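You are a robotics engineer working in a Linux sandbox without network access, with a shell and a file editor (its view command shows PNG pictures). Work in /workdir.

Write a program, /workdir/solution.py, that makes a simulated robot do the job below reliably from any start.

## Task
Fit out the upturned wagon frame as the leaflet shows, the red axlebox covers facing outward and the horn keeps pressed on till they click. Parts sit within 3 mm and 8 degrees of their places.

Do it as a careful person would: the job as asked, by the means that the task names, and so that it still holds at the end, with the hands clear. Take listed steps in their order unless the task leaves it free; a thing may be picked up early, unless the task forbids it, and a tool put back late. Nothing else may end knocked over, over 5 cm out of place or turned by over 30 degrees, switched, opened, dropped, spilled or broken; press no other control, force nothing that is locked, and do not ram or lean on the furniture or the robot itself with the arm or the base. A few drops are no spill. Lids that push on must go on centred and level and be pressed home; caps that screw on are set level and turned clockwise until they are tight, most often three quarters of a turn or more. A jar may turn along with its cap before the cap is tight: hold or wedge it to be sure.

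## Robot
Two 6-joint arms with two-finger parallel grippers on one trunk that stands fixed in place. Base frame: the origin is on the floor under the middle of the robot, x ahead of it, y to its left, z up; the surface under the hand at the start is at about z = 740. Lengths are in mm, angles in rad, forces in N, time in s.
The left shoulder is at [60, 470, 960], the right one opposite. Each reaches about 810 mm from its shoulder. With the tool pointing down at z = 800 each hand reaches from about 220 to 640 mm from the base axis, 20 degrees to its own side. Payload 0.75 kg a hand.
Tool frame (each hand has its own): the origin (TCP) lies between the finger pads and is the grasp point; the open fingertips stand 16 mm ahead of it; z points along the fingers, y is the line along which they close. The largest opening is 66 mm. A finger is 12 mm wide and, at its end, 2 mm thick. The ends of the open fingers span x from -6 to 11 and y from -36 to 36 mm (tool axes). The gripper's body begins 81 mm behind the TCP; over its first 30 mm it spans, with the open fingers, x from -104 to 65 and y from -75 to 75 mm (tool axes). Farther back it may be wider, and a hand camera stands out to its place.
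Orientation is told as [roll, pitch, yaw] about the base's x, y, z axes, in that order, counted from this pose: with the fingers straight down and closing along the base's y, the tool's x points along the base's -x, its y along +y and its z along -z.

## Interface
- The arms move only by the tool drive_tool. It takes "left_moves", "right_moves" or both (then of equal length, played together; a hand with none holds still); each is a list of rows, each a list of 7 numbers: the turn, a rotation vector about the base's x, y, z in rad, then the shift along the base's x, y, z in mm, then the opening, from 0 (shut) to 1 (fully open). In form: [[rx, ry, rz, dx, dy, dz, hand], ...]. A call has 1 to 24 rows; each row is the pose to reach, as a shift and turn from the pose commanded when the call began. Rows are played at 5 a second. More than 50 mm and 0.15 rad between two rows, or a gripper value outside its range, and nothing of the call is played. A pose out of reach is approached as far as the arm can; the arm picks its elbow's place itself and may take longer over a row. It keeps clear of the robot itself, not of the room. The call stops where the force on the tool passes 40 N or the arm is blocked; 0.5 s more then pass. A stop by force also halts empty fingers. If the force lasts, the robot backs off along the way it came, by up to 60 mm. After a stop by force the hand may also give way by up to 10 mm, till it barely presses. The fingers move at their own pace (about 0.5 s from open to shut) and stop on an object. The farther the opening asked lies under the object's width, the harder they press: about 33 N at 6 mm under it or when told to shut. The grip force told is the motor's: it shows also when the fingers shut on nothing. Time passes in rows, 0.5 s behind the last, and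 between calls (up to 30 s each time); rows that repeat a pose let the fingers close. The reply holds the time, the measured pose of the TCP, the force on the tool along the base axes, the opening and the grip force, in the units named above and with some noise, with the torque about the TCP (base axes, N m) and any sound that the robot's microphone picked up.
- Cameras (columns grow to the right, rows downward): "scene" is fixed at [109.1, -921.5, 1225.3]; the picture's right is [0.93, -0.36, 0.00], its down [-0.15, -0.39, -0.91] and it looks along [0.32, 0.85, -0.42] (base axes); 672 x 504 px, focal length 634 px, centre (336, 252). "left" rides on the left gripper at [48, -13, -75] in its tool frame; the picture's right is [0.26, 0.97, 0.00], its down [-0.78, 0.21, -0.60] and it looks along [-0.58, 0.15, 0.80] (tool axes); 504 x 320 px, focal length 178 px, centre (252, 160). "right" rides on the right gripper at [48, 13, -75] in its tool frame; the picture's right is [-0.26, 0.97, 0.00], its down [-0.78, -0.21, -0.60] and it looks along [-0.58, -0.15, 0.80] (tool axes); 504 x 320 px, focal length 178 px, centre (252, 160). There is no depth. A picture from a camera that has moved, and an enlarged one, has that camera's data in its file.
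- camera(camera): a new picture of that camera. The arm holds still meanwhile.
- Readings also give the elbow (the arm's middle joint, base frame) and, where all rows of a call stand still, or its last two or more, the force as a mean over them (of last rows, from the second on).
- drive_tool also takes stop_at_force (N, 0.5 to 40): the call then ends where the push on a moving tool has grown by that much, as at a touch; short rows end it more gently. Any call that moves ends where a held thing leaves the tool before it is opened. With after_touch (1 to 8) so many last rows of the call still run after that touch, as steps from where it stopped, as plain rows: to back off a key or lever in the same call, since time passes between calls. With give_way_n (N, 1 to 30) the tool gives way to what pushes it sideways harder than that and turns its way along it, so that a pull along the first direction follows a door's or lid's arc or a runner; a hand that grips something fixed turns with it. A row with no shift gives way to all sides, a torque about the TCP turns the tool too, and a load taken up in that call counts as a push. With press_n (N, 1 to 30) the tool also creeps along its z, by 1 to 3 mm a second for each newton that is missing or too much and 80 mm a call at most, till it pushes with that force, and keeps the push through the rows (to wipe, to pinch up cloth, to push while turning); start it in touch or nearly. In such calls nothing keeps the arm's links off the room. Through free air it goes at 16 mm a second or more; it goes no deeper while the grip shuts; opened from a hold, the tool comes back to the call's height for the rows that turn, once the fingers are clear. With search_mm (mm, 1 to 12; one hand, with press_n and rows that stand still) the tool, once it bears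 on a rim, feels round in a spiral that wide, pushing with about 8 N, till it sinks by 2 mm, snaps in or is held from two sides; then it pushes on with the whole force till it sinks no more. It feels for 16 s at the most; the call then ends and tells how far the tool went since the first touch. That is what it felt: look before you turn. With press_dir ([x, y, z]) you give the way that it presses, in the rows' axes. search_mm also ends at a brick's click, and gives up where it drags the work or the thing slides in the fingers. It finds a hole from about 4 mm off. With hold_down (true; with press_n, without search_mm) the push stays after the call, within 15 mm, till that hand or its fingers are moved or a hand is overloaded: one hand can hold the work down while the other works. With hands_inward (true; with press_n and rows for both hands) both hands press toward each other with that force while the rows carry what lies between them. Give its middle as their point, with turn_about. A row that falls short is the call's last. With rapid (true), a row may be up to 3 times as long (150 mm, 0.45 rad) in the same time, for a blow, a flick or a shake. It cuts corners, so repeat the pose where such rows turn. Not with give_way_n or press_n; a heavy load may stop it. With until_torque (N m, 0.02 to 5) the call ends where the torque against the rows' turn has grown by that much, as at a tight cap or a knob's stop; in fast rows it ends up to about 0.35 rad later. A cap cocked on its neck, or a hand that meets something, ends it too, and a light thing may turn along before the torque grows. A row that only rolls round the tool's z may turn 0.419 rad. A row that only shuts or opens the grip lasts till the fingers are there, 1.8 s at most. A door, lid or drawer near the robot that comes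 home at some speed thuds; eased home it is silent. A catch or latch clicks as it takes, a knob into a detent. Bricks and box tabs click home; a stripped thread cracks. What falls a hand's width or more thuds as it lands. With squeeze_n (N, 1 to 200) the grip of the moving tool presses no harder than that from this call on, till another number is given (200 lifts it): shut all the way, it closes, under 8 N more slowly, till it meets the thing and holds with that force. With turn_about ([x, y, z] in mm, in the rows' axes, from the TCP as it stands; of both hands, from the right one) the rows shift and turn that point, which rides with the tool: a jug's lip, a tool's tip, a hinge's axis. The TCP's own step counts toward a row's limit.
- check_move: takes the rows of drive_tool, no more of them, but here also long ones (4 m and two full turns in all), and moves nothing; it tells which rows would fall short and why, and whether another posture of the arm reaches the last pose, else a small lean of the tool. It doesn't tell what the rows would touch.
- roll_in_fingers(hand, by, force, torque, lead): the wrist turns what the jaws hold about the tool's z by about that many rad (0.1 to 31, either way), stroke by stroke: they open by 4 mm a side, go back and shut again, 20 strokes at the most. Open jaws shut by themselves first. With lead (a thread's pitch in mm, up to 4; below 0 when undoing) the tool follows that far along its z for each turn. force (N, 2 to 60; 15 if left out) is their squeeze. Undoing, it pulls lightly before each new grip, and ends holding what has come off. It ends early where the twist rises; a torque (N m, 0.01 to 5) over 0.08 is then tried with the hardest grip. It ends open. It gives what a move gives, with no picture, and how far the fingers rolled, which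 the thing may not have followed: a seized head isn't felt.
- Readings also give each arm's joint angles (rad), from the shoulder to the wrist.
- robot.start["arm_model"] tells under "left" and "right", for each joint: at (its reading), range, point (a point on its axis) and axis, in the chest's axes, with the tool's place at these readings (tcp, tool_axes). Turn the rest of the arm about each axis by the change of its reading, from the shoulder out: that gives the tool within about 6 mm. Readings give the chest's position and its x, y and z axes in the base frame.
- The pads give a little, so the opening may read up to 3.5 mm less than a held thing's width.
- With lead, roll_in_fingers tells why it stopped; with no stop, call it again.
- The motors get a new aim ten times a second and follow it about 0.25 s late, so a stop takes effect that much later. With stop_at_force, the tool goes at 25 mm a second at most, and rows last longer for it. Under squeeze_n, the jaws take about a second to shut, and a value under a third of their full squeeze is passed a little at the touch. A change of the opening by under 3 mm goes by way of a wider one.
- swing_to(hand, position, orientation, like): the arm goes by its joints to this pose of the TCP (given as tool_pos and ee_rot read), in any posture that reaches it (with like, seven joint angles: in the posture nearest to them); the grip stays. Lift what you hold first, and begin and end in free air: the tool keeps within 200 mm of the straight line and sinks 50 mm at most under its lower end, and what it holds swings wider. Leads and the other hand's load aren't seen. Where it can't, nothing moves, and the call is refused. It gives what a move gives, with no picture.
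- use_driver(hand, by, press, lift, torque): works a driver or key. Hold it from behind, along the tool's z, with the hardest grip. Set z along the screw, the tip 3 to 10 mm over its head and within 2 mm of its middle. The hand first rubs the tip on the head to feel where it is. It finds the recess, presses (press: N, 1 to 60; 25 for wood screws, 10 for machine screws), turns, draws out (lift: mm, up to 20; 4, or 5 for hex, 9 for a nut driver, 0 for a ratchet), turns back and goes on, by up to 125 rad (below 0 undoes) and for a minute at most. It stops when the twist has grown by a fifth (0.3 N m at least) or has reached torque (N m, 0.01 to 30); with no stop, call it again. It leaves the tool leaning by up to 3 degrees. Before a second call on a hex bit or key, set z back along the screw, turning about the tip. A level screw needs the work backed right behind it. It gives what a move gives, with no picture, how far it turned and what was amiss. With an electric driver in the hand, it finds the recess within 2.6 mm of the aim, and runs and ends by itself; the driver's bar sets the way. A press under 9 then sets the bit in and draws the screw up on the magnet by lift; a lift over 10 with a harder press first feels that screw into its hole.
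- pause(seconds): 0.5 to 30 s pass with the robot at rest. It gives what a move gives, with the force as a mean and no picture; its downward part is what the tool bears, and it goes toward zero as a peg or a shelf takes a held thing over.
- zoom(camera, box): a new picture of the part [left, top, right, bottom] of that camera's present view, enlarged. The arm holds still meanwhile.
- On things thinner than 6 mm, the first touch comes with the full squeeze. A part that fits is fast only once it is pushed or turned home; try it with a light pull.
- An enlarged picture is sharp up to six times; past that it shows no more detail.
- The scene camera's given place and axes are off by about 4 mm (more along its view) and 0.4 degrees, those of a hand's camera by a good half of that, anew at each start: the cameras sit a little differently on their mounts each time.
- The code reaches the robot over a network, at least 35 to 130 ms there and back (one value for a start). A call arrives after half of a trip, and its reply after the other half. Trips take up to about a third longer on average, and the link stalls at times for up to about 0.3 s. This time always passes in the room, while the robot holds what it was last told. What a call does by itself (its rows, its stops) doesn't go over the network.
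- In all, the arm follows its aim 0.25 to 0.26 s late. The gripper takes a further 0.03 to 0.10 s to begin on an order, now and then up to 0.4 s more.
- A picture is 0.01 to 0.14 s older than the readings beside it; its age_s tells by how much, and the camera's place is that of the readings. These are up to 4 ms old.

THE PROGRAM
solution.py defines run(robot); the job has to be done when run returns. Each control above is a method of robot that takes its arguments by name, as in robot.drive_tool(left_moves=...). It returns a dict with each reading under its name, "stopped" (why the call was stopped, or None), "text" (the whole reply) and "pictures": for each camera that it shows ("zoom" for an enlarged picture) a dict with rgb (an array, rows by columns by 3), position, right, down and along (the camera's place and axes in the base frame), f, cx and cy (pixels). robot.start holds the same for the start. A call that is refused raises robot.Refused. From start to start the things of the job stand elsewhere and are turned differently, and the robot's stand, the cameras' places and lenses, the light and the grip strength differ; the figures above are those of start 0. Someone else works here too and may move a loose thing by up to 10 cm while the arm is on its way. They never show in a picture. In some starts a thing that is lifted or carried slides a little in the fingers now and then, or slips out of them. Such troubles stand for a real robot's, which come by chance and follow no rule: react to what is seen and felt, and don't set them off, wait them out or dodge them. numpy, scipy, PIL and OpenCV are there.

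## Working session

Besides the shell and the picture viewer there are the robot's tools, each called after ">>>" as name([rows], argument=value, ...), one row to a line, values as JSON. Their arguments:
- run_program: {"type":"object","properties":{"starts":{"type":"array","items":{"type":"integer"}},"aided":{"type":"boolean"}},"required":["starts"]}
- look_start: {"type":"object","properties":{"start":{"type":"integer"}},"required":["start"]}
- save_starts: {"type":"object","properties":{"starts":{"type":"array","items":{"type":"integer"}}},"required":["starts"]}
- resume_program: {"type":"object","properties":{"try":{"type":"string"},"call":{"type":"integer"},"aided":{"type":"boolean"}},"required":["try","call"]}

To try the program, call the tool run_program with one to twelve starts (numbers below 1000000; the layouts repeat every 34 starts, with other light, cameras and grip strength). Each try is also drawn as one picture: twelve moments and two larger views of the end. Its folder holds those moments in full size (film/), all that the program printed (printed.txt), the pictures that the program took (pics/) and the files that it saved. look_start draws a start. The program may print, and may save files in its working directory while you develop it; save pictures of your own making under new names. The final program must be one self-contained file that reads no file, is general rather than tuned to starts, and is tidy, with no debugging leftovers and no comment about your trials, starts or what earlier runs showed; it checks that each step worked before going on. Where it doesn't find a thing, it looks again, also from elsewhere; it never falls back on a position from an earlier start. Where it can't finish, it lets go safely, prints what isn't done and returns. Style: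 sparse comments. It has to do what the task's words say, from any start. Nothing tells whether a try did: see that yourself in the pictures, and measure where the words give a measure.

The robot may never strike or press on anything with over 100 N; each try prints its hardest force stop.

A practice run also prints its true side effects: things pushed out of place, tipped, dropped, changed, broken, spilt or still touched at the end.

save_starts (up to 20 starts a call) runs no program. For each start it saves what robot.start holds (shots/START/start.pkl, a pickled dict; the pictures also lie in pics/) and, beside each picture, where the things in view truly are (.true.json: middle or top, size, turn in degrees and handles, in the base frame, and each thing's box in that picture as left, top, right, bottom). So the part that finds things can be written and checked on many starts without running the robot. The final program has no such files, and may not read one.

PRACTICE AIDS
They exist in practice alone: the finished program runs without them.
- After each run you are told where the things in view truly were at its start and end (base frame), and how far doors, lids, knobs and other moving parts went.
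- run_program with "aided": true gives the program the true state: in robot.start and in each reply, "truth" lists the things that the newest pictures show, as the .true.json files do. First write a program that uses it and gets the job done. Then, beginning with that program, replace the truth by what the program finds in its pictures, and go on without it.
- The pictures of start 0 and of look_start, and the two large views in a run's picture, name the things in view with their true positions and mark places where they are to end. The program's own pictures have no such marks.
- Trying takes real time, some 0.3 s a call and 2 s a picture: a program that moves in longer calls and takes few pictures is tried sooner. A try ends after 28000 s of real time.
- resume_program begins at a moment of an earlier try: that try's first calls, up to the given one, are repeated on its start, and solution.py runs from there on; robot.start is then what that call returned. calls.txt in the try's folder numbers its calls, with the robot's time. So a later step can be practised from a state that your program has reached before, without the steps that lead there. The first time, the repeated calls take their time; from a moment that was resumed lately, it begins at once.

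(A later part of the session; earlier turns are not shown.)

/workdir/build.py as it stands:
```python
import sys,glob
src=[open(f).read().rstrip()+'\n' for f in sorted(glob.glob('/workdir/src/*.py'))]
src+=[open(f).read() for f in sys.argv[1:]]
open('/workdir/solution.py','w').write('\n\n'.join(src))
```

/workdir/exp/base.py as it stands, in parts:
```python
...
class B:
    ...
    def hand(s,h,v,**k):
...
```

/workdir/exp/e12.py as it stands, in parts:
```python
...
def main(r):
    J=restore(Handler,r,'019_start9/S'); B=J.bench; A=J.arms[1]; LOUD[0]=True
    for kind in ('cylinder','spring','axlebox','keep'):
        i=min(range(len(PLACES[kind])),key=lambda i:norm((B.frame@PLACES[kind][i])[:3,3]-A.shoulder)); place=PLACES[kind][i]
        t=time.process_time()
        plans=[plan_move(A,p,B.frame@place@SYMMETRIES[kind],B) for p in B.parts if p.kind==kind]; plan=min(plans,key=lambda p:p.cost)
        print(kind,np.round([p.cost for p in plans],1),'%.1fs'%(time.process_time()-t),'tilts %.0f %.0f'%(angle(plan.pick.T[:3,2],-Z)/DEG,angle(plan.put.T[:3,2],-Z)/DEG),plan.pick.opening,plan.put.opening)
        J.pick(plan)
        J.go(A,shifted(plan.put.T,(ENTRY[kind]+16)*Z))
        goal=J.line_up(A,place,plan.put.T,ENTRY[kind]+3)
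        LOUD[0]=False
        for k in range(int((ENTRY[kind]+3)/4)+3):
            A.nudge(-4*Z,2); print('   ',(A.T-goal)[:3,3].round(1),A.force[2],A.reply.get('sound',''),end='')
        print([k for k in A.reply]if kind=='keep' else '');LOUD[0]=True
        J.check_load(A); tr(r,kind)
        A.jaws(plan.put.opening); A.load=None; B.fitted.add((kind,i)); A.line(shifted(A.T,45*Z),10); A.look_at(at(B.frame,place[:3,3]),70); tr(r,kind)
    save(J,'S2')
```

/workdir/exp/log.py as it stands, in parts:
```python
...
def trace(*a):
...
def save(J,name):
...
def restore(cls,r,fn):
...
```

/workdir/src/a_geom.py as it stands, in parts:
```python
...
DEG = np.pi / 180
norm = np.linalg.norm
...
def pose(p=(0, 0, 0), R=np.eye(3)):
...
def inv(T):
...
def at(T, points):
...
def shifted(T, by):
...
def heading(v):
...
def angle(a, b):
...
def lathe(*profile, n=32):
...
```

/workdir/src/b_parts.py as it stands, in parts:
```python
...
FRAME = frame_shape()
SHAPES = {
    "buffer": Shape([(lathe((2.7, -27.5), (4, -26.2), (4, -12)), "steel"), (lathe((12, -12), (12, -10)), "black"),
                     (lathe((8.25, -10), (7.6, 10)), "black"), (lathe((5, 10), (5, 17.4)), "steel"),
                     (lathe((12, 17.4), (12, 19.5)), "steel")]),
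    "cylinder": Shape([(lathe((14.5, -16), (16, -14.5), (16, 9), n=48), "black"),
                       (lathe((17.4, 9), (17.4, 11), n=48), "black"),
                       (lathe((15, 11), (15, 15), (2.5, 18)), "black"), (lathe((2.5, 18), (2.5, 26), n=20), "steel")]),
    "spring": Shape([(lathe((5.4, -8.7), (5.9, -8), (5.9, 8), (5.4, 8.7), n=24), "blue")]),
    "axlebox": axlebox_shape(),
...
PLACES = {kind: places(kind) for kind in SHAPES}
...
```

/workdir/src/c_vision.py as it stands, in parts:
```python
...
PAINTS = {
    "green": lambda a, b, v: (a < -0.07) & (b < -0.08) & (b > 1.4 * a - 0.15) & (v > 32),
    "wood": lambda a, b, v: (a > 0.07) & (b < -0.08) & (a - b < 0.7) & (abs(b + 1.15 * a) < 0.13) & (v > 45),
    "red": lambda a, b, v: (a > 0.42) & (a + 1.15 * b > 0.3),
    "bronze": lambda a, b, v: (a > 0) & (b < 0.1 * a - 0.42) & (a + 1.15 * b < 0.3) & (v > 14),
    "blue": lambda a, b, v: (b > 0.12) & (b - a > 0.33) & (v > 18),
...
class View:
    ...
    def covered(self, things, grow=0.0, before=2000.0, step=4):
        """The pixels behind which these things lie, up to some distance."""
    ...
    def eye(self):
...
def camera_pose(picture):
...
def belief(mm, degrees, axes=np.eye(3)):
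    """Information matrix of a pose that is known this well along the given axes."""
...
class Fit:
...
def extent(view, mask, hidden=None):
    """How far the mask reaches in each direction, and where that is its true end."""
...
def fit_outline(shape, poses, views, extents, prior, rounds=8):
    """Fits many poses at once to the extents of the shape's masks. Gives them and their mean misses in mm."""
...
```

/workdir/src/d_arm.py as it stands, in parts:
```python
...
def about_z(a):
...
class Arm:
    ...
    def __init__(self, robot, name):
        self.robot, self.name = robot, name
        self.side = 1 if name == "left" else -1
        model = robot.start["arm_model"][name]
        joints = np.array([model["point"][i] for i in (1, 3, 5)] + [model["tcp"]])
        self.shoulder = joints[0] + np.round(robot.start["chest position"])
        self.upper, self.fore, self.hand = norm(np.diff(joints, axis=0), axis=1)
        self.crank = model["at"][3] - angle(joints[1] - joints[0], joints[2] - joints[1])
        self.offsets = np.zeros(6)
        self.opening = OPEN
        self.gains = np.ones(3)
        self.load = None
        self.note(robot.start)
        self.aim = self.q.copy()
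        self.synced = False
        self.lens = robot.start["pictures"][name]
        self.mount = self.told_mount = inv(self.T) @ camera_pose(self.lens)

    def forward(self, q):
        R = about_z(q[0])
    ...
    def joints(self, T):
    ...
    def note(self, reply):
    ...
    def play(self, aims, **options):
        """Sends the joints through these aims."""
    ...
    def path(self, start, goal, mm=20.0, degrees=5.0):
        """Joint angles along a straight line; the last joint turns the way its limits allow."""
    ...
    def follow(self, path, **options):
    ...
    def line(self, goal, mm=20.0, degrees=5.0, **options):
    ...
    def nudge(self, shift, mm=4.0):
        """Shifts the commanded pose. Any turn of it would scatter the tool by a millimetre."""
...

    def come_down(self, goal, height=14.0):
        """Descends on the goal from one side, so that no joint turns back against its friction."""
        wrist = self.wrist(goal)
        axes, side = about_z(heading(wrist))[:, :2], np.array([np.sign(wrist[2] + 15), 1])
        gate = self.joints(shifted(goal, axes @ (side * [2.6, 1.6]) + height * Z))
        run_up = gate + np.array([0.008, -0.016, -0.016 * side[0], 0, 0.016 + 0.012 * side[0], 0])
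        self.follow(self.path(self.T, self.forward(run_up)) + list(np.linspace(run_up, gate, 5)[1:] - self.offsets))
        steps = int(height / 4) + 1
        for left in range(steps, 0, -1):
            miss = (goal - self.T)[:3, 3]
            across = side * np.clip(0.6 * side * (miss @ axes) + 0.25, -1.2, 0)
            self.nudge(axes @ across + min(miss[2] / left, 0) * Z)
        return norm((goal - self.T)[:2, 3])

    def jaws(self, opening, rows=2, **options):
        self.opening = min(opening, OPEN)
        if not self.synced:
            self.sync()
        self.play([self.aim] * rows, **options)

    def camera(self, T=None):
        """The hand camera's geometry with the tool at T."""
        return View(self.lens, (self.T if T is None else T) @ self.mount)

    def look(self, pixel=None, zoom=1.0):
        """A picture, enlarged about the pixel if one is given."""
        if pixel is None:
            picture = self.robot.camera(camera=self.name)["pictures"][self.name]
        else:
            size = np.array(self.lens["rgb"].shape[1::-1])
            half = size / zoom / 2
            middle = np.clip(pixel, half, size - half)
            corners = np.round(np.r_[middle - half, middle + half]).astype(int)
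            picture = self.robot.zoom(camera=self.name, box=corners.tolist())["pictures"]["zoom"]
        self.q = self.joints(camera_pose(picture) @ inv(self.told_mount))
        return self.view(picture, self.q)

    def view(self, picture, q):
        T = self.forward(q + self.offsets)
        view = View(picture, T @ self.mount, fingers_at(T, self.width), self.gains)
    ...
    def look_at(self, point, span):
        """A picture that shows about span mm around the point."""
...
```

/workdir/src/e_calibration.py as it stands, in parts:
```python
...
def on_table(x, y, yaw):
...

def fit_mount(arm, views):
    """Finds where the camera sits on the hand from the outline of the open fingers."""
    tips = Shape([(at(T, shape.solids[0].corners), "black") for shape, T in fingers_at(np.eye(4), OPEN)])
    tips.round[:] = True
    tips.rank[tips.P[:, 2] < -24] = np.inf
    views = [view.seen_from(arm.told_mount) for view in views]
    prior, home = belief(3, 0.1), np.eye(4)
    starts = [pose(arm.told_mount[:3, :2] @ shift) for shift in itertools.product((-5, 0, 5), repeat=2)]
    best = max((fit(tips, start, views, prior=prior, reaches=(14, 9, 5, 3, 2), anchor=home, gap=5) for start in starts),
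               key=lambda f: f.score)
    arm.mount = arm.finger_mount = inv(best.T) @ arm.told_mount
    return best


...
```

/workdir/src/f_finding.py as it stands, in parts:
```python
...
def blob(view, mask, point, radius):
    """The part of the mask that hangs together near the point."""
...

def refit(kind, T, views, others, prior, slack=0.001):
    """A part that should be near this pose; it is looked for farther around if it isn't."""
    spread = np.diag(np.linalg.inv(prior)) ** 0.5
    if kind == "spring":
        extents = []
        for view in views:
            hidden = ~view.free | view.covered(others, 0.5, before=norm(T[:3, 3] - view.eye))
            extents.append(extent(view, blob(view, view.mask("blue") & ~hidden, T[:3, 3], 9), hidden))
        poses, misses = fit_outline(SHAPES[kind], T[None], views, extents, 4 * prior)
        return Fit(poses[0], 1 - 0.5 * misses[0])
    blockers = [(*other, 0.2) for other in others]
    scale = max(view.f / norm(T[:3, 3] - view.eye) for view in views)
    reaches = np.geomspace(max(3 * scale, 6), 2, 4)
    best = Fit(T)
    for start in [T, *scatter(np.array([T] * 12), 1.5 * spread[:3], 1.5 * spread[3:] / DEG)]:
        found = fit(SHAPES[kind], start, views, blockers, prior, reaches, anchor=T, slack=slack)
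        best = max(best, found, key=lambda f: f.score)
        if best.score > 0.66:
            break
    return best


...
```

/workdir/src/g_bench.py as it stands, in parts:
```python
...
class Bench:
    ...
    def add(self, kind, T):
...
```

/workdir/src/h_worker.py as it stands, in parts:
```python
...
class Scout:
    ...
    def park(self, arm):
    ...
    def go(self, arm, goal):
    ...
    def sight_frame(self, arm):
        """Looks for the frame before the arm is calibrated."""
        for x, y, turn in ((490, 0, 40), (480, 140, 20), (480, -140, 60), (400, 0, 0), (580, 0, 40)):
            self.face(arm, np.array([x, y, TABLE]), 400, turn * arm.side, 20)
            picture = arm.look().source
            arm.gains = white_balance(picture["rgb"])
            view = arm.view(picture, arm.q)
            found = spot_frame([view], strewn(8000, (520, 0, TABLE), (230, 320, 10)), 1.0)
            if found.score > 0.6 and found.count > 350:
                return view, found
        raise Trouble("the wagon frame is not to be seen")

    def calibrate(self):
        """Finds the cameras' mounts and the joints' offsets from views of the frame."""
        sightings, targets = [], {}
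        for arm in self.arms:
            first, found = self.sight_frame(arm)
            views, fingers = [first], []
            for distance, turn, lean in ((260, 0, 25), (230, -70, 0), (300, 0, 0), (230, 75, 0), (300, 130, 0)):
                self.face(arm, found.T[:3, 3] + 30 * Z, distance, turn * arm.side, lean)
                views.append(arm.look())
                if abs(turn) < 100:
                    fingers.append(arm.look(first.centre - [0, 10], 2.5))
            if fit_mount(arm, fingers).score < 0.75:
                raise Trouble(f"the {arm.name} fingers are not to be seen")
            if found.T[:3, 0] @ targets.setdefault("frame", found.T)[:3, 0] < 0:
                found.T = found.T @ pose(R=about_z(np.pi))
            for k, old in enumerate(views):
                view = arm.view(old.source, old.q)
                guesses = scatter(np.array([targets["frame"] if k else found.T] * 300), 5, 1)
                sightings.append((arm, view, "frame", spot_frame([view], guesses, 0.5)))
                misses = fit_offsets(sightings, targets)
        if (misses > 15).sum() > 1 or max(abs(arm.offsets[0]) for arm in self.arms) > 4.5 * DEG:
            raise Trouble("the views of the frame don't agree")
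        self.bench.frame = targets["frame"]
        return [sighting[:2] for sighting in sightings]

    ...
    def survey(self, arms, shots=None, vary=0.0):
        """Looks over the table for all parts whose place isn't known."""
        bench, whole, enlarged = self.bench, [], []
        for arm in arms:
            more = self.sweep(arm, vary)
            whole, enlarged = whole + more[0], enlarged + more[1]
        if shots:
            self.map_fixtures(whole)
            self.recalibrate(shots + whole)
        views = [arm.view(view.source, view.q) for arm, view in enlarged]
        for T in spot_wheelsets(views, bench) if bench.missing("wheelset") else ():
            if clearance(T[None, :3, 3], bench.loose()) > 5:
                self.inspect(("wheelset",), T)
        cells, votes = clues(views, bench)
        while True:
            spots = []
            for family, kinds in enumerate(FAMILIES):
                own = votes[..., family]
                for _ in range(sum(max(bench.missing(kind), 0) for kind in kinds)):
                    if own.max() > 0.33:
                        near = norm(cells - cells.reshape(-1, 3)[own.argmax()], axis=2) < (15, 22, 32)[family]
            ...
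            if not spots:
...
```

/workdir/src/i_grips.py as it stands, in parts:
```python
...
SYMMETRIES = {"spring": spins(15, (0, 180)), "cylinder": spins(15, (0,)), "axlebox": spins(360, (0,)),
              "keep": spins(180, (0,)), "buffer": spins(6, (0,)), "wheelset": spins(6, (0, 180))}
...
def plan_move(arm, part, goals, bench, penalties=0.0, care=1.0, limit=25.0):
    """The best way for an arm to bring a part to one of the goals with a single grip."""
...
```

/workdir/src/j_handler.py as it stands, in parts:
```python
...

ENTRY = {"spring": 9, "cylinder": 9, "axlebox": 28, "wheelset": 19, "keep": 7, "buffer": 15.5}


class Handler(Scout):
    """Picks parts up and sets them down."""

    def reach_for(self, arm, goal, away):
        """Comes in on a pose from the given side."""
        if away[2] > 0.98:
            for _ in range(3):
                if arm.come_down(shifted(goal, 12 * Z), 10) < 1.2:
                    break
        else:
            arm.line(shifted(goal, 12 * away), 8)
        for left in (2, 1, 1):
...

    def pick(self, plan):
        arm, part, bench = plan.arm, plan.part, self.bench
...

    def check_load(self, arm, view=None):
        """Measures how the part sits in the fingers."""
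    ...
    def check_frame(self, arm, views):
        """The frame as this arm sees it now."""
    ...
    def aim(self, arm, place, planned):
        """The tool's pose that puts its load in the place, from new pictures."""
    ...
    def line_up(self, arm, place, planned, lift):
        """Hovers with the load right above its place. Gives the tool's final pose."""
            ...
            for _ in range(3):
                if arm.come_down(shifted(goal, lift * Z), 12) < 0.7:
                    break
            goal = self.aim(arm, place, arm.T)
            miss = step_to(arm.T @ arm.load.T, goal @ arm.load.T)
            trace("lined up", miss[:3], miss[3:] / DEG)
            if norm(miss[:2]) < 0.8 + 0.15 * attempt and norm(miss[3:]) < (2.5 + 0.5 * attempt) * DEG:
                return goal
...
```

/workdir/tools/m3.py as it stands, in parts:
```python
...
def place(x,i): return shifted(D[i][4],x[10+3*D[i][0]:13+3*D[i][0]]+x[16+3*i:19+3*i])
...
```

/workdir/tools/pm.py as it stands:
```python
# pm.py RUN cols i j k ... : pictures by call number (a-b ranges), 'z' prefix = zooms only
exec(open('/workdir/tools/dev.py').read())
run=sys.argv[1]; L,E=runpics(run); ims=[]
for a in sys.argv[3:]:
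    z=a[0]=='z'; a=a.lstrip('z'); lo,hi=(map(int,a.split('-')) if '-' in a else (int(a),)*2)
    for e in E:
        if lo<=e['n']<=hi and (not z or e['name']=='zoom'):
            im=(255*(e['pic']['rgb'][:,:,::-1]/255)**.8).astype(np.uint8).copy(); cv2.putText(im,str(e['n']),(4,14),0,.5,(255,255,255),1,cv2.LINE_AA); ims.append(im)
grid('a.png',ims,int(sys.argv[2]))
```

```bash
cd /workdir && export OMP_NUM_THREADS=1 && python - <<'E'
def sub(f,*pairs):
    s=open('src/'+f).read()
    for a,b in pairs:
        assert a in s,(f,a); s=s.replace(a,b)
    open('src/'+f,'w').write(s)
open('tools/sub.py','w').write('''def sub(f,*pairs):
    f=f if '/' in f else '/workdir/src/'+f; s=open(f).read()
    for a,b in pairs:
        assert a in s,(f,a); s=s.replace(a,b)
    open(f,'w').write(s)
def between(f,a,b,new):
    f=f if '/' in f else '/workdir/src/'+f; s=open(f).read(); i=s.index(a); j=s.index(b,i+1) if b else len(s)
    open(f,'w').write(s[:i]+new+s[j:])
''')
exec(open('tools/sub.py').read())
sub('d_arm.py',('''        self.q = self.joints(camera_pose(picture) @ inv(self.told_mount))
        return self.view(picture, self.q)

    def view(self, picture, q):
''','''        view = self.view(picture)
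        self.q = view.q
        return view

    def view(self, picture):
        q = self.joints(shifted(camera_pose(picture), -self.told_shift) @ inv(self.told_mount))
'''),('''camera_pose(self.lens)
''','''camera_pose(self.lens)
        self.told_shift = np.zeros(3)
'''),('''    def camera(self''','''    def rest(self):
        self.note(self.robot.pause(seconds=0.5))
        return self.forward(self.q)

    def camera(self'''))
sub('e_calibration.py',('''def fit_mount''','''def fit_told(arm, readings, views):
    """The told places of the camera and of the tool differ by one shift in the room and one on the hand."""
    rows = np.vstack([np.c_[np.eye(3), T[:3, :3]] for T in readings] + [0.15 * np.eye(3, 6)])
    gaps = np.ravel([view.source["position"] - T[:3, 3] for T, view in zip(readings, views)] + [0 * Z])
    both = np.linalg.lstsq(rows, gaps, rcond=None)[0]
    arm.told_shift, arm.told_mount = both[:3], pose(both[3:], arm.told_mount[:3, :3])


def fit_mount'''))
sub('h_worker.py',('arm.view(picture, arm.q)','arm.view(picture)'),('arm.view(old.source, old.q)','arm.view(old.source)'),('arm.view(view.source, view.q)','arm.view(view.source)'),
('views, fingers = [first], []','views, readings, fingers = [first], [], []'),('''                views.append(arm.look())
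                if abs''','''                arm.rest()
                readings.append(arm.rest())
                views.append(arm.look())
                if abs'''),('''            if fit_mount''','''            fit_told(arm, readings, views[1:])
            if fit_mount'''))
sub('h_worker.py',('''                arm.rest()
                readings.append(arm.rest())''','''                readings.append(arm.rest(1.0))'''))
sub('d_arm.py',('def rest(self):','def rest(self, seconds=0.5):'),('seconds=0.5))','seconds=seconds))'))
sub('b_parts.py',('lathe((5.4, -8.7), (5.9, -8), (5.9, 8), (5.4, 8.7), n=24)','lathe((5.2, -8.8), (5.7, -8), (5.7, 8), (5.2, 8.8), n=24)'))
between('f_finding.py','def refit(','    blockers = [(*other, 0.2)','''def refit_spring(T, view, others, prior):
    """The score is the overlap of the spring's shape with the blue patch."""
    hidden = view.covered([*view.fingers, *others], 0.4, norm(T[:3, 3] - view.eye) + 6, step=2)
    mask = blob(view, PAINTS["blue"](*view.hues) & ~hidden, T[:3, 3], 9)
    if not mask.any():
        return Fit(T)
    T = fit_outline(SHAPES["spring"], T[None], [view], [extent(view, mask, hidden)], 4 * prior)[0][0]
    patch = cv2.fillConvexPoly(np.uint8(mask), cv2.convexHull(cv2.findNonZero(np.uint8(mask))), 1)[~hidden] > 0
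    shape = view.covered([(SHAPES["spring"], T)], step=2)[~hidden]
    return Fit(T, ((patch & shape).sum() / (patch | shape).sum()) ** 2)


def refit(kind, T, views, others, prior, slack=0.001):
    """A part that should be near this pose; it is looked for farther around if it isn't."""
    if kind == "spring":
        return refit_spring(T, views[-1], others, prior)
    spread = np.diag(np.linalg.inv(prior)) ** 0.5
''')
sub('i_grips.py',('11.8','11.5'))
sub('j_handler.py',('''arm.come_down(shifted(goal, lift * Z), 12)''','''arm.come_down(shifted(goal, lift * Z), HOVER[arm.load.kind] - lift)'''),('''

class Handler''','''
HOVER = {"spring": 50, "cylinder": 25, "axlebox": 44, "wheelset": 36, "keep": 23, "buffer": 14}


class Handler'''),('"buffer": 15.5}\n\nHOVER','"buffer": 15.5}\nHOVER'))
sub('/workdir/exp/e12.py',("J=restore(Handler,r,'019_start9/S');","J=Handler(r); shots=J.calibrate(); J.survey(J.arms[::-1],shots); J.park(J.arms[1]); save(J,'S'); print('S',r.n,[round(p.bias,1) for p in J.bench.parts].__repr__().replace('np.float64',''));"),("(ENTRY[kind]+16)","HOVER[kind]"),("('cylinder','spring'","('spring'"))
E
python build.py exp/log.py exp/e12.py
```

```text
(no output)
```

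>>> run_program(starts=[9], aided=true)

```text
start 9: the program crashed; ended at 299 s after 275 calls; force stops 0; side effects: wg base is still touched; wg spring2 is still touched; picture: runs/023_start9/film.png
truly, at the start (base frame, mm): wagon frame middle [454.0, -66.0, 774.0], turned -85.0 degrees; axle spring middle [523.0, -253.0, 749.0], turned -1.0 degrees; axlebox middle [370.0, -495.0, 750.0], turned 1.0 degrees; buffer middle [403.0, 329.0, 762.0], turned 0.0 degrees; axle spring middle [572.0, -371.0, 759.0], turned 169.0 degrees; axlebox middle [613.0, -238.0, 750.0], turned -114.0 degrees; buffer middle [404.0, 234.0, 762.0], turned 0.0 degrees; axle spring middle [459.0, -334.0, 759.0], turned 148.0 degrees; axlebox middle [743.0, -314.0, 750.0], turned 136.0 degrees; buffer middle [461.0, 344.0, 762.0], turned -180.0 degrees; axle spring middle [385.0, -359.0, 759.0], turned -126.0 degrees; axlebox middle [674.0, -227.0, 750.0], turned 74.0 degrees; buffer middle [462.0, 249.0, 762.0], turned -180.0 degrees; wheelset middle [588.0, 338.0, 781.0], turned -90.0 degrees; wheelset middle [588.0, 238.0, 781.0], turned -90.0 degrees; brake cylinder middle [624.0, -453.0, 771.0], turned 103.0 degrees
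truly, at the end (base frame, mm): wagon frame middle [454.0, -66.0, 774.0], turned -85.0 degrees; axle spring middle [523.0, -253.0, 749.0], turned -1.0 degrees; axlebox middle [370.0, -495.0, 750.0], turned 1.0 degrees; buffer middle [403.0, 329.0, 762.0], turned 0.0 degrees; axle spring middle [572.0, -371.0, 759.0], turned 169.0 degrees; axlebox middle [613.0, -238.0, 750.0], turned -114.0 degrees; buffer middle [404.0, 234.0, 762.0], turned 0.0 degrees; axle spring middle [394.0, -136.0, 771.0], turned 126.0 degrees; axlebox middle [743.0, -314.0, 750.0], turned 136.0 degrees; buffer middle [461.0, 344.0, 762.0], turned -180.0 degrees; axle spring middle [385.0, -359.0, 759.0], turned -126.0 degrees; axlebox middle [674.0, -227.0, 750.0], turned 74.0 degrees; buffer middle [462.0, 249.0, 762.0], turned -180.0 degrees; wheelset middle [588.0, 338.0, 781.0], turned -90.0 degrees; wheelset middle [588.0, 238.0, 781.0], turned -90.0 degrees; brake cylinder middle [624.0, -453.0, 771.0], turned 103.0 degrees
S 190 [(1.6), (1.0), (-0.2), (-0.4), (-0.1), (-0.7), (0.5), (0.2), (-0.6), (-0.1), (-0.6), (0.6), (-0.7), (-0.3), (1.0), (0.6), (-0.1), (-0.3), (-0.1)]
spring [0. 0. 0. 0.] 0.0s tilts 1 0 25.5 25.5
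192 222s before pick 0.93 [0.5 1.6 -0.6] -0.69
203 234s at pick [-0.3 0.2 0.1] [0.1 0.1 0.1]
204 236s width 10.80 11.50 25.40
206 237s in hand 0.94 [-0.2 -0.1 -0.1] [-0.3 -0.7 0.0]
209 240s frame 0.83 [0.0 0.9 -0.0] [0.1 0.0 -0.1]
209 240s in hand 0.81 [0.3 -0.0 -0.1] [-0.5 2.3 0.0]
244 270s frame 0.81 [-0.3 -0.3 0.1] [0.0 0.0 -0.0]
244 270s in hand 0.76 [-0.0 -0.0 -0.1] [-0.1 0.3 -0.0]
244 270s lined up [1.2 0.6 -10.8] [0.8 -0.3 0.0]
268 291s frame 0.79 [-0.3 -0.2 -0.1] [0.0 0.1 -0.0]
268 291s in hand 0.75 [0.4 -0.2 -0.0] [-0.3 -0.2 0.0]
268 291s lined up [0.0 0.5 -11.3] [-0.0 -0.2 0.0]
    [ 0.3 -0.4  7.8] 2.9     [ 0.3 -0.3  3.9] 4.1     [ 0.3 -0.3  0.6] 4.6     [ 0.5 -0.  -0.9] 9.1     [ 0.7  0.2 -1.3] 16.3     [ 1.   0.9 -3.5] 17.7 
275 299s in hand 0.35 [1.0 -0.2 0.2] [-0.2 -1.1 0.0]
cpu 23
Traceback (most recent call last):
  File "solution.py", line 1654, in run
    try: main(R_[0])
         ~~~~^^^^^^^
  File "solution.py", line 1689, in main
    J.check_load(A); tr(r,kind)
    ~~~~~~~~~~~~^^^
  File "solution.py", line 1577, in check_load
    raise Trouble(f"the {load.kind} is not seen in the fingers")
<run_path>.Trouble: the spring is not seen in the fingers
```

```bash
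cd /workdir && export OMP_NUM_THREADS=1 && python tools/steps.py 023_start9 023_start9/S right 209 268 | cut -d' ' -f1,3- | tr -s ' '
```

```text
wrist 0. 32.72]
209 [ 1.5 0.6 37.4] [-0.9 1.7 0.5] [ 8 -48 -61 -19 138 11]
210 [ 3. 1.6 38. ] [-0.3 0.6 0.3] [ 6 -56 -48 -8 114 6] 5 [3.1 1.6 0.1]
211 [ 2.3 0.9 34.2] [-0.3 0.6 0.2] [ 5 -51 -42 -8 103 7] 1 [-0.9 -0.9 -3.7]
212 [ 2.1 0.4 30.3] [-0.3 0.6 0.1] [ 3 -44 -39 -8 95 6] 1 [-0.5 -0.5 -3.7]
213 [ 1.8 -0.7 27.7] [-0.3 0.6 0.1] [ 1 -41 -35 -7 87 4] 1 [-0.4 -0.2 -3.7]
214 [ 1.2 -1. 24.1] [-0.3 0.6 0.1] [ 0 -36 -30 -7 77 3] 1 [-0.2 0. -3.8]
215 [ 0.9 -1.1 19.6] [-0.3 0.7 0. ] [ 0 -28 -26 -7 67 4] 1 [-0. -0. -3.9]
216 [ 0.5 -1.1 15.7] [-0.3 0.6 0. ] [ 0 -23 -21 -8 55 4] 1 [-0. -0. -3.7]
217 [-0.3 -1. 12.7] [-0.3 0.6 0. ] [ 0 -19 -16 -8 46 5] 1 [-0. -0. -3.7]
218 [-0.2 -1.1 7.7] [-0.3 0.6 0. ] [ 0 -9 -14 -8 34 5] 1 [-0. 0. -3.9]
219 [ 0.2 -1.2 4.7] [-0.3 0.7 0. ] [ 0 -2 -15 -7 29 4] 1 [ 0. -0. -3.4]
220 [ 0.3 -1. 1.5] [-0.4 0.6 0.1] [ 1 3 -13 -8 20 5] 1 [-0. 0. -3.9]
221 [ 1.5 0.8 36.8] [-0. 0.4 0.4] [ 2 -60 -36 -2 104 -3] 7 [ 1.9 1.6 37.6]
222 [ 1.8 0.3 33.9] [-0. 0.4 0.4] [ 1 -54 -36 -1 97 -4] 1 [-0. -0.4 -3.6]
223 [ 1.4 0.3 31.3] [-0.1 0.3 0.4] [ 1 -52 -30 -2 86 -4] 1 [-0.2 -0.1 -3.7]
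224 [ 1.3 0.2 27. ] [-0.1 0.3 0.4] [ 1 -44 -26 -2 76 -4] 1 [-0. -0.1 -3.8]
225 [ 1.4 0.2 23.2] [0. 0.4 0.4] [ 0 -36 -26 0 69 -5] 1 [-0. -0. -3.7]
226 [ 0.6 0.3 19.1] [-0. 0.4 0.4] [ 1 -31 -20 -1 58 -4] 1 [-0. -0.1 -3.7]
227 [ 0.6 -0.1 14.9] [-0.1 0.5 0.4] [ 0 -22 -19 -2 50 -5] 1 [-0. -0.1 -3.7]
228 [ 1.5 -1. 13.3] [-0.1 0.3 0.4] [ -2 -19 -19 -2 43 -6] 1 [ 0. -0. -3.5]
229 [ 1.7 -1.2 7.8] [-0.1 0.3 0.4] [ -2 -8 -18 -2 30 -7] 2 [-0. -0. -4.1]
230 [ 1.9 -1. 3.7] [-0.1 0.3 0.4] [ -2 1 -17 -2 21 -7] 1 [-0.1 0. -3.5]
231 [ 1.9 -1. 0.9] [-0. 0.4 0.4] [ -2 7 -17 0 17 -8] 1 [-0.2 0. -2.9]
232 [ 2.4 0.7 37.1] [-0.1 0.5 0.5] [ 2 -57 -42 -4 107 -3] 7 [ 0.5 0.9 36.2]
233 [ 2.6 -0.1 34.1] [-0.1 0.6 0.4] [ 1 -50 -43 -4 103 -3] 1 [-0.5 -0.4 -3.6]
234 [ 1.8 -0. 30.3] [-0.1 0.5 0.3] [ 1 -47 -35 -3 90 -2] 1 [-0.7 0. -3.7]
235 [ 1.5 0.2 27.6] [-0.1 0.5 0.4] [ 1 -43 -30 -2 82 -4] 1 [-0.2 0. -3.7]
236 [ 1. -0.1 24. ] [-0.2 0.5 0.3] [ 1 -38 -26 -4 72 -2] 1 [-0. -0.1 -3.8]
237 [ 1.3 0.1 19.7] [-0.1 0.5 0.3] [ 1 -29 -25 -3 63 -1] 1 [-0. -0. -3.9]
238 [ 1.3 0.3 15.6] [-0.1 0.5 0.3] [ 2 -21 -23 -3 53 0] 1 [ 0. 0. -3.8]
239 [ 0.3 0.1 11.9] [-0.1 0.5 0.1] [ 1 -17 -16 -4 42 2] 1 [-0. -0.1 -3.7]
240 [ 0.5 -0. 8.3] [-0.1 0.5 0.1] [ 1 -10 -14 -3 33 0] 1 [-0. -0. -3.7]
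241 [0.5 0.2 4.7] [-0.1 0.5 0.1] [ 1 -3 -13 -3 24 1] 1 [ 0. 0. -3.7]
242 [-0.5 0. -0.2] [-0.1 0.7 0.1] [ 1 6 -10 -3 17 1] 1 [-0. -0. -3.9]
243 [-0.5 0.3 -0.3] [-0.2 0.7 0.1] [ 2 6 -10 -4 17 3]
244 [-0.5 0.3 -0.3] [-0.2 0.7 0.1] [ 2 6 -10 -4 17 3]
245 [ 2.1 1.3 37.1] [ 0.2 -0. 0.2] [ 1 -63 -31 3 94 -2] 7 [ 0.9 0.6 37.6]
246 [ 1.1 0.4 34. ] [ 0.2 -0. -0. ] [ -1 -60 -24 3 83 -1] 1 [-0.7 -0.7 -3.6]
247 [ 1.1 0.2 30.9] [ 0.3 0.1 -0. ] [ -1 -54 -23 4 78 -2] 1 [-0.1 -0.1 -3.7]
248 [ 0.7 0.4 27.2] [ 0.2 -0. -0. ] [ 0 -50 -17 3 66 -1] 1 [-0.1 -0. -3.7]
249 [-0.1 0.3 23.3] [ 0.2 -0. -0. ] [ -1 -45 -10 3 54 -1] 1 [-0. -0.1 -3.7]
250 [ 0.1 0.3 20. ] [ 0.2 0.1 -0. ] [ -1 -37 -11 5 49 -3] 1 [-0. -0.1 -3.7]
251 [ 0.4 0.5 16.3] [ 0.2 0.1 -0. ] [ -1 -30 -10 5 41 -2] 1 [-0. -0.1 -3.8]
252 [ 0.8 -0.5 12.1] [ 0.2 -0. -0.2] [ -2 -22 -9 3 30 -1] 1 [-0. -0.2 -3.8]
253 [ 1.2 -0.4 8.4] [ 0.2 -0. -0.2] [ -2 -13 -9 3 22 0] 1 [-0. 0. -3.7]
254 [ 1.2 -0.4 4.4] [ 0.2 0.1 -0.2] [-3 -5 -9 5 15 -2] 1 [-0.2 0. -3.7]
255 [ 1.5 -0.3 1.2] [ 0.2 0.1 -0.2] [-2 2 -9 5 8 -2] 1 [-0.1 0. -3.4]
256 [ 1.1 0.5 37. ] [0.1 0.2 0.1] [ 0 -64 -29 1 96 0] 7 [ 1. 1.4 36.9]
257 [ 1.6 0.6 35.3] [ 0.1 -0.1 0. ] [ 0 -62 -27 2 87 0] 1 [-0.1 -0.2 -3.6]
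258 [ 0.7 0.3 30.7] [ 0.1 -0. 0. ] [ 0 -55 -20 0 75 0] 1 [-0.4 -0.3 -3.8]
259 [ 0.8 0.4 27.2] [ 0. -0. 0.] [ 0 -49 -18 0 67 1] 1 [-0. -0.1 -3.7]
260 [ 1.4 0.4 23.2] [ 0.1 -0.1 0. ] [ 0 -41 -17 2 57 -1] 1 [-0. -0.1 -3.7]
261 [ 1.4 0.4 19. ] [ 0. -0. 0.] [ 0 -32 -16 0 48 1] 1 [-0.3 -0.1 -3.7]
262 [ 1.6 0.3 14.7] [ 0.1 -0. 0. ] [ 0 -24 -15 2 39 -1] 1 [-0.3 -0.1 -3.6]
263 [ 0.9 0.6 12.1] [0.1 0. 0. ] [ 0 -21 -10 2 31 -1] 1 [-0.4 -0.1 -3.4]
264 [ 1.1 -0.1 8.9] [ 0.2 -0.1 0.1] [ -1 -15 -7 4 21 -4] 1 [-0. -0.2 -3.7]
265 [ 0.3 -0.2 5.4] [ 0.2 -0.1 0.1] [ -2 -11 -2 4 11 -5] 1 [-0.1 0. -4. ]
266 [ 0.5 -0. 0.6] [ 0.2 -0.1 0. ] [-1 -1 0 4 -1 -4] 2 [ 0. 0. -4.5]
267 [ 0.1 -0.1 0.5] [ 0. -0.1 0. ] [ 0 -1 0 0 0 0]
268 [0. 0. 0.] [0. 0. 0.] [0 0 0 0 0 0]
```

```bash
cd /workdir && export OMP_NUM_THREADS=1 && python - <<'E'
exec(open('tools/sub.py').read())
between('d_arm.py','    def come_down','    def jaws','''    def settle(self, goal, tolerance, along=Z, tries=8):
        """Nudges the tool till it is on the line through the goal. Tells how far off it remains."""
        for k in range(tries + 1):
            miss = (goal - self.T)[:3, 3]
            across = norm(np.cross(miss, along))
            if k == tries or across < tolerance * (1 + k / tries) and abs(miss @ along) < 1.2:
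                trace("settled", k, miss)
                return across
            self.nudge(0.8 * miss)

    def descend(self, goal, tolerance):
        """Comes down on the goal, turned as it asks."""
        self.line(shifted(goal, 6 * Z), 6)
        self.nudge((goal - self.T)[:3, 3] * [0.7, 0.7, 0.55])
        return self.settle(goal, tolerance)

''')
between('j_handler.py','    def reach_for','    def pick','''    def reach_for(self, arm, goal, away):
        """Comes in on a pose from the given side."""
        arm.line(shifted(goal, 22 * away), 6)
        arm.settle(shifted(goal, 17 * away), 1.0, away)
        arm.nudge((shifted(goal, 3 * away) - arm.T)[:3, 3])
        arm.settle(goal, 1.2, away, 2)

''')
between('j_handler.py','            for _ in range(3):\n                if arm.come_down','            goal = self.aim(arm, place, arm.T)','''            arm.descend(shifted(goal, lift * Z), 0.5)
''')
sub('j_handler.py',('0.8 + 0.15 * attempt','1.0 + 0.15 * attempt'))
sub('/workdir/exp/e12.py',("J=Handler(r); shots=J.calibrate(); J.survey(J.arms[::-1],shots); J.park(J.arms[1]); save(J,'S'); print('S',r.n,[round(p.bias,1) for p in J.bench.parts].__repr__().replace('np.float64',''));","J=restore(Handler,r,'023_start9/S');"),
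("""range(int((ENTRY[kind]+3)/4)+3):
            A.nudge(-4*Z,2);""","""range(int((ENTRY[kind]+3)/3)+(1 if kind!='keep' else 4)):
            A.nudge(-3*Z,2);"""),("A.reply.get('sound','')","[(k,v) for k,v in A.reply.items() if 'sound' in k or 'click' in k+str(v) and k!='text']"),("J.check_load(A); tr","A.look_at(at(B.frame,place[:3,3]),70); tr"),("print([k for k in A.reply]if kind=='keep' else '')","print()"))
E
python build.py exp/log.py exp/e12.py
```

```text
(no output)
```

>>> resume_program(try="023_start9", call=190, aided=true)

```text
start 9: the program ran to its end; ended at 346 s after 127 calls; force stops 0; side effects: none; picture: runs/024_start9/film.png
truly, at the start (base frame, mm): wagon frame middle [454.0, -66.0, 774.0], turned -85.0 degrees; axle spring middle [523.0, -253.0, 749.0], turned -1.0 degrees; axlebox middle [370.0, -495.0, 750.0], turned 1.0 degrees; buffer middle [403.0, 329.0, 762.0], turned 0.0 degrees; axle spring middle [572.0, -371.0, 759.0], turned 169.0 degrees; axlebox middle [613.0, -238.0, 750.0], turned -114.0 degrees; buffer middle [404.0, 234.0, 762.0], turned 0.0 degrees; axle spring middle [459.0, -334.0, 759.0], turned 148.0 degrees; axlebox middle [743.0, -314.0, 750.0], turned 136.0 degrees; buffer middle [461.0, 344.0, 762.0], turned -180.0 degrees; axle spring middle [385.0, -359.0, 759.0], turned -126.0 degrees; axlebox middle [674.0, -227.0, 750.0], turned 74.0 degrees; buffer middle [462.0, 249.0, 762.0], turned -180.0 degrees; wheelset middle [588.0, 338.0, 781.0], turned -90.0 degrees; wheelset middle [588.0, 238.0, 781.0], turned -90.0 degrees; brake cylinder middle [624.0, -453.0, 771.0], turned 103.0 degrees
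truly, at the end (base frame, mm): wagon frame middle [454.0, -66.0, 774.0], turned -85.0 degrees; axle spring middle [523.0, -253.0, 749.0], turned -1.0 degrees; axlebox middle [422.0, -155.0, 756.0], turned 177.0 degrees; buffer middle [403.0, 329.0, 762.0], turned 0.0 degrees; axle spring middle [572.0, -371.0, 759.0], turned 169.0 degrees; axlebox middle [613.0, -238.0, 750.0], turned -114.0 degrees; buffer middle [404.0, 234.0, 762.0], turned 0.0 degrees; axle spring middle [394.0, -136.0, 771.0], turned 125.0 degrees; axlebox middle [743.0, -314.0, 750.0], turned 136.0 degrees; buffer middle [461.0, 344.0, 762.0], turned -180.0 degrees; axle spring middle [385.0, -359.0, 759.0], turned -126.0 degrees; axlebox middle [674.0, -227.0, 750.0], turned 74.0 degrees; buffer middle [462.0, 249.0, 762.0], turned -180.0 degrees; wheelset middle [588.0, 338.0, 781.0], turned -90.0 degrees; wheelset middle [588.0, 238.0, 781.0], turned -90.0 degrees; brake cylinder middle [624.0, -453.0, 771.0], turned 103.0 degrees
0.1] [-0.2 0.6 -0.0]
214 243s lined up [0.1 -0.0 -11.7] [1.3 -0.5 0.0]
    [ 0.1 -0.4 10.3] 3.2 []    [0.5 0.2 8.5] 3.3 []    [0.6 0.6 4.9] 3.4 []    [1.1 1.3 2.5] 5.7 []    [ 0.7  1.3 -0.9] 3.0 []
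  TRUE [454.0, -66.0, 774.0] -85.0 [('axle spring', [65.6, -65.0, 32.0], 3, [763.0, 782.0])]
  TRUE [454.0, -66.0, 774.0] -85.0 [('axle spring', [64.5, -65.9, 31.0], 0, [762.0, 780.0])]
axlebox [6.5 1.  inf 0.4] 0.2s tilts 0 0 32.6 32.6
225 257s before pick 0.88 [0.1 -0.3 -0.3] -0.29
231 262s settled 4 [1.5 0.0 1.0]
233 264s settled 1 [0.1 0.1 -1.2]
233 264s at pick [-0.1 -0.1 1.2] [0.3 0.1 -0.3]
234 266s width 17.80 18.60 25.10
236 267s in hand 0.80 [0.4 -0.2 0.3] [0.3 0.1 -0.1]
239 272s frame 0.81 [-0.1 0.1 -0.2] [0.1 0.1 -0.0]
239 272s in hand 0.82 [0.1 0.1 -0.3] [-0.1 0.2 0.1]
249 281s settled 8 [1.9 1.6 1.3]
251 281s frame 0.83 [0.1 -0.2 0.1] [0.0 0.1 0.1]
251 281s in hand 0.82 [-0.0 0.1 0.1] [-0.4 -0.1 -0.3]
251 281s lined up [2.0 1.2 -29.5] [0.2 0.2 -0.4]
260 289s settled 7 [-0.3 0.2 -0.9]
262 289s frame 0.81 [-0.1 -0.1 0.1] [0.0 0.1 0.0]
262 289s in hand 0.83 [0.1 -0.0 -0.1] [0.1 0.1 0.2]
262 289s lined up [-0.5 -0.2 -32.7] [-0.6 0.2 0.3]
    [ 0.6  1.  32.8] -0.8 []    [ 1.3  2.  32.7] 1.1 []    [ 2.5  3.5 32.6] 3.4 []    [ 3.1  4.4 31.5] 4.4 []    [ 3.1  4.1 28. ] 4.4 []    [ 3.6  4.5 27.8] 10.4 []    [ 4.7  5.4 27.6] 14.4 []    [ 5.   5.7 27.4] 16.1 []    [ 5.4  6.2 27.5] 19.2 []    [ 6.3  6.9 27.3] 22.3 []    [ 6.8  7.2 26.8] 22.4 []
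  TRUE [454.0, -66.0, 774.0] -85.0 [('axlebox', [58.1, -59.3, 77.0], 5, [806.0, 829.0])]
  TRUE [454.0, -66.0, 774.0] -85.0 [('axlebox', [85.9, -39.6, 16.0], 180, [746.0, 766.0])]
keep [1.4 1.3 1.5 0. ] 0.1s tilts 0 0 26.0 26
279 308s before pick 0.73 [-0.6 -0.5 -0.6] -0.11
284 313s settled 3 [1.3 -0.2 1.1]
287 316s settled 2 [-1.0 0.9 0.0]
287 316s at pick [1.0 -0.9 -0.0] [0.1 0.4 -0.1]
288 318s width 11.20 12 24.50
290 319s in hand 0.74 [-0.0 0.0 -0.6] [1.7 0.9 0.4]
294 327s frame 0.87 [-0.1 0.1 -0.4] [0.0 0.1 -0.0]
294 327s in hand 0.75 [-0.1 -0.1 0.3] [0.0 -0.6 -0.2]
304 336s settled 8 [0.3 0.3 -0.4]
306 336s frame 0.87 [0.2 -0.0 0.3] [0.0 0.1 -0.0]
306 336s in hand 0.77 [0.1 0.0 -0.3] [0.3 0.7 0.1]
306 336s lined up [0.5 0.3 -10.1] [1.0 0.1 -0.1]
    [-0.2 -0.1 10.1] 0.3 []    [1.4 1.3 9.8] 2.6 []    [1.4 1.4 8.6] 1.8 []    [2.3 2.3 6.1] 5.7 []    [2.3 2.4 5.8] 8.2 []    [2.  2.3 5.5] 13.7 []    [2.1 2.4 5. ] 19.2 []
  TRUE [454.0, -66.0, 774.0] -85.0 []
  TRUE [454.0, -66.0, 774.0] -85.0 []
317 346s saved S2
cpu 3
```

```bash
cd /workdir && export OMP_NUM_THREADS=1; python tools/pm.py 024_start9 3 z236-262 z290-317
```

```text
(no output)
```

View /workdir/tmp/a.png

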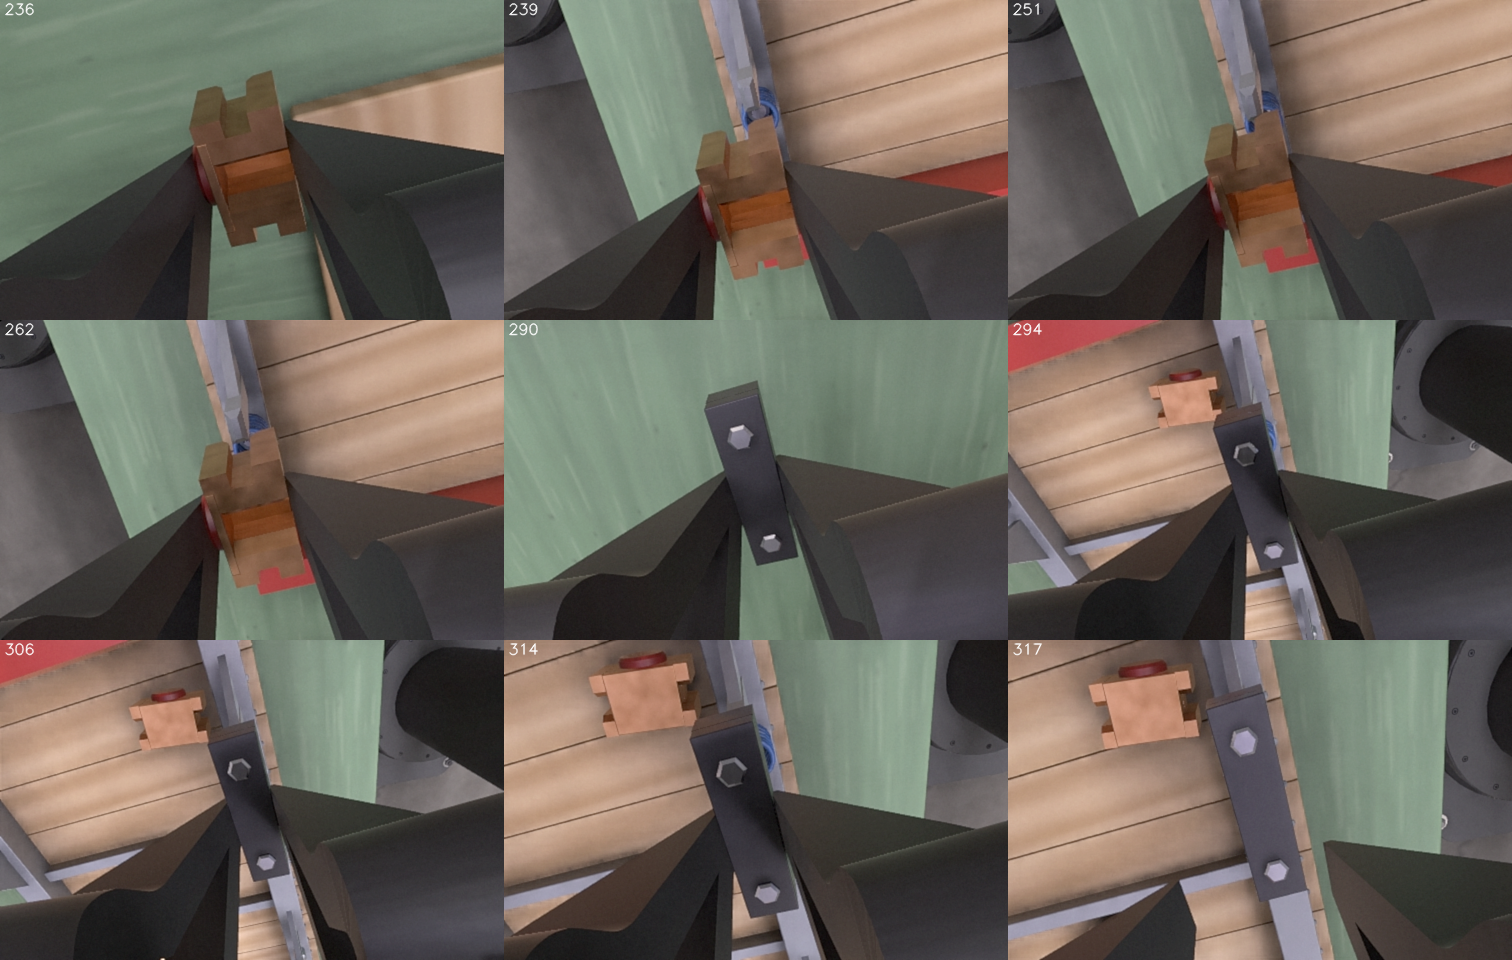

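```bash
cd /workdir && export OMP_NUM_THREADS=1 && python - <<'E'
exec(open('tools/sub.py').read())
between('d_arm.py','    def settle','    def jaws','''    def sides(self, goal):
        """The two level directions against which a descent can be steered with no joint turning back."""
        wrist = self.wrist(goal)
        return about_z(heading(wrist))[:, :2] * [np.sign(wrist[2] + 15), 1]

    def sink(self, goal, height, spare=0.0):
        """Goes down to some height over the goal, steering toward it."""
        sides, miss = self.sides(goal), (goal - self.T)[:3, 3]
        across = np.clip(0.7 * (miss @ sides + spare), -1.3, 0)
        self.nudge(sides @ np.where(across < -0.15, across, 0) + min(miss[2] + height, 0) * Z)

    def come_down(self, goal, height=14.0):
        """Descends on the goal from one side, so that the joints' friction has no play. Tells how far off it ends."""
        sides = self.sides(goal)
        gate, out = self.joints(shifted(goal, sides @ [2.6, 1.8] + height * Z)), np.sign(sides[0, 0])
        run_up = gate + np.array([0.006, -0.016, -0.016 * out, 0, 0.016 + 0.012 * out, 0])
        self.follow(self.path(self.T, self.forward(run_up)) + list(np.linspace(run_up, gate, 5)[1:] - self.offsets))
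        for above, spare in ((24, 1.4), (14, 1.2), (9, 0.9), (5, 0.6), (2, 0.3), (0, 0.15)):
            if above < height - 2:
                self.sink(goal, above, spare)
        trace("down", (self.T - goal)[:3, 3] @ np.c_[sides, Z], norm(self.wrist(goal)), self.wrist(goal)[2])
        return norm((goal - self.T)[:2, 3])

''')
sub('d_arm.py',('np.sign(sides[0, 0])','np.sign(self.wrist(goal) @ sides[:, 0])'))
between('j_handler.py','    def reach_for','    def pick','''    def reach_for(self, arm, goal, away):
        """Comes in on a pose from the given side."""
        if away[2] > 0.98:
            for _ in range(3):
                if arm.come_down(shifted(goal, 14 * Z), 10) < 1.5:
                    break
            for height in (7, 2.5, 0.2):
                arm.sink(goal, height)
        else:
            arm.line(shifted(goal, 6 * away), 4)
            for left in (2, 1):
                arm.nudge(away * min((goal - arm.T)[:3, 3] @ away, 0) / left)

''')
sub('j_handler.py',('''            arm.descend(shifted(goal, lift * Z), 0.5)
''','''            for _ in range(3):
                if arm.come_down(shifted(goal, lift * Z), HOVER[arm.load.kind] - lift) < 0.9 + 0.15 * attempt:
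                    break
'''))
E
cat > exp/e12.py <<'E'
def tr(r,name):
    t=r.truth; t=t['things'] if isinstance(t,dict) else t
    F=[x for x in t if x['name']=='wagon frame'][0]; T=on_table(*F['centre'][:2],F['yaw']*DEG)
    print('  TRUE',F['centre'],F['yaw'],[(at(inv(T),x['centre']).round(1).tolist(),x['tilt'],x['foot_top_z']) for x in t if name in x['name'] and norm(at(inv(T),x['centre']))<170])
heard=lambda A:[(k,v) for k,v in A.reply.items() if k not in('text','truth','pictures','stopped','time_s') and not k.startswith(('left','right','chest'))] or ''
def choose(J,A,kind):
    B=J.bench
    i=min(range(len(PLACES[kind])),key=lambda i:norm((B.frame@PLACES[kind][i])[:3,3]-A.shoulder)); place=PLACES[kind][i]
    plans=[plan_move(A,p,B.frame@place@SYMMETRIES[kind],B) for p in B.parts if p.kind==kind]; plan=min(plans,key=lambda p:p.cost)
    print(kind,np.round([p.cost for p in plans],1),'tilts %.0f %.0f'%(angle(plan.pick.T[:3,2],-Z)/DEG,angle(plan.put.T[:3,2],-Z)/DEG))
    return i,place,plan
def main(r):
    J=restore(Handler,r,'023_start9/S'); B=J.bench; A=J.arms[1]
    for kind in ('spring','axlebox','keep'):
        i,place,plan=choose(J,A,kind)
        J.pick(plan)
        J.go(A,shifted(plan.put.T,HOVER[kind]*Z))
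        goal=J.line_up(A,place,plan.put.T,ENTRY[kind]+2)
        for h in np.arange(ENTRY[kind]-1,-3,-3.)[:(12 if kind!='keep' else 1)]:
            A.sink(goal,max(h,(A.T-goal)[2,3]-4)); print((A.T-goal)[:3,3].round(1),A.force[2],heard(A),end='')
        for k in range(8*(kind=='keep')):
            A.nudge(-2.5*Z); print((A.T-goal)[:3,3].round(1),A.force[2],heard(A),end='')
            if A.force[2]>30: break
        print()
        A.look_at(at(B.frame,place[:3,3]),70); tr(r,kind)
        A.jaws(plan.put.opening); A.load=None; A.line(shifted(A.T,45*Z),10); v=[A.look(),A.look_at(at(B.frame,place[:3,3]),70)]; tr(r,kind)
        F=J.check_frame(A,v); f=refit(kind,F@place,v[1:],[(FRAME,F)],belief(2,3)); print('seen',f.score,(inv(F)@f.T)[:3,3]); B.fitted.add((kind,i))
    save(J,'S2'); print(r.n)
    A=J.arms[0]; kind='buffer'; i,place,plan=choose(J,A,kind); J.pick(plan); out=(B.frame@place)[:3,2]
    J.go(A,shifted(plan.put.T,22*out+14*Z)); goal=J.aim(A,place,plan.put.T); save(J,'S3'); print(r.n)
    A.line(shifted(goal,30*out),5); A.line(shifted(goal,19*out),2); goal=J.aim(A,place,A.T); R=B.frame[:3,:3]
    print((A.T-goal)[:3,3]@R)
    for k in range(8):
        A.nudge(-3*out); print(((A.T-goal)[:3,3]@R).round(1),(A.force@out).round(),heard(A),end='')
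    A.look(); tr(r,kind); A.jaws(30); A.load=None; A.line(shifted(A.T,45*Z),10); A.look_at(at(B.frame,place[:3,3]),70); tr(r,kind)
E
python build.py exp/log.py exp/e12.py
```

```text
(no output)
```

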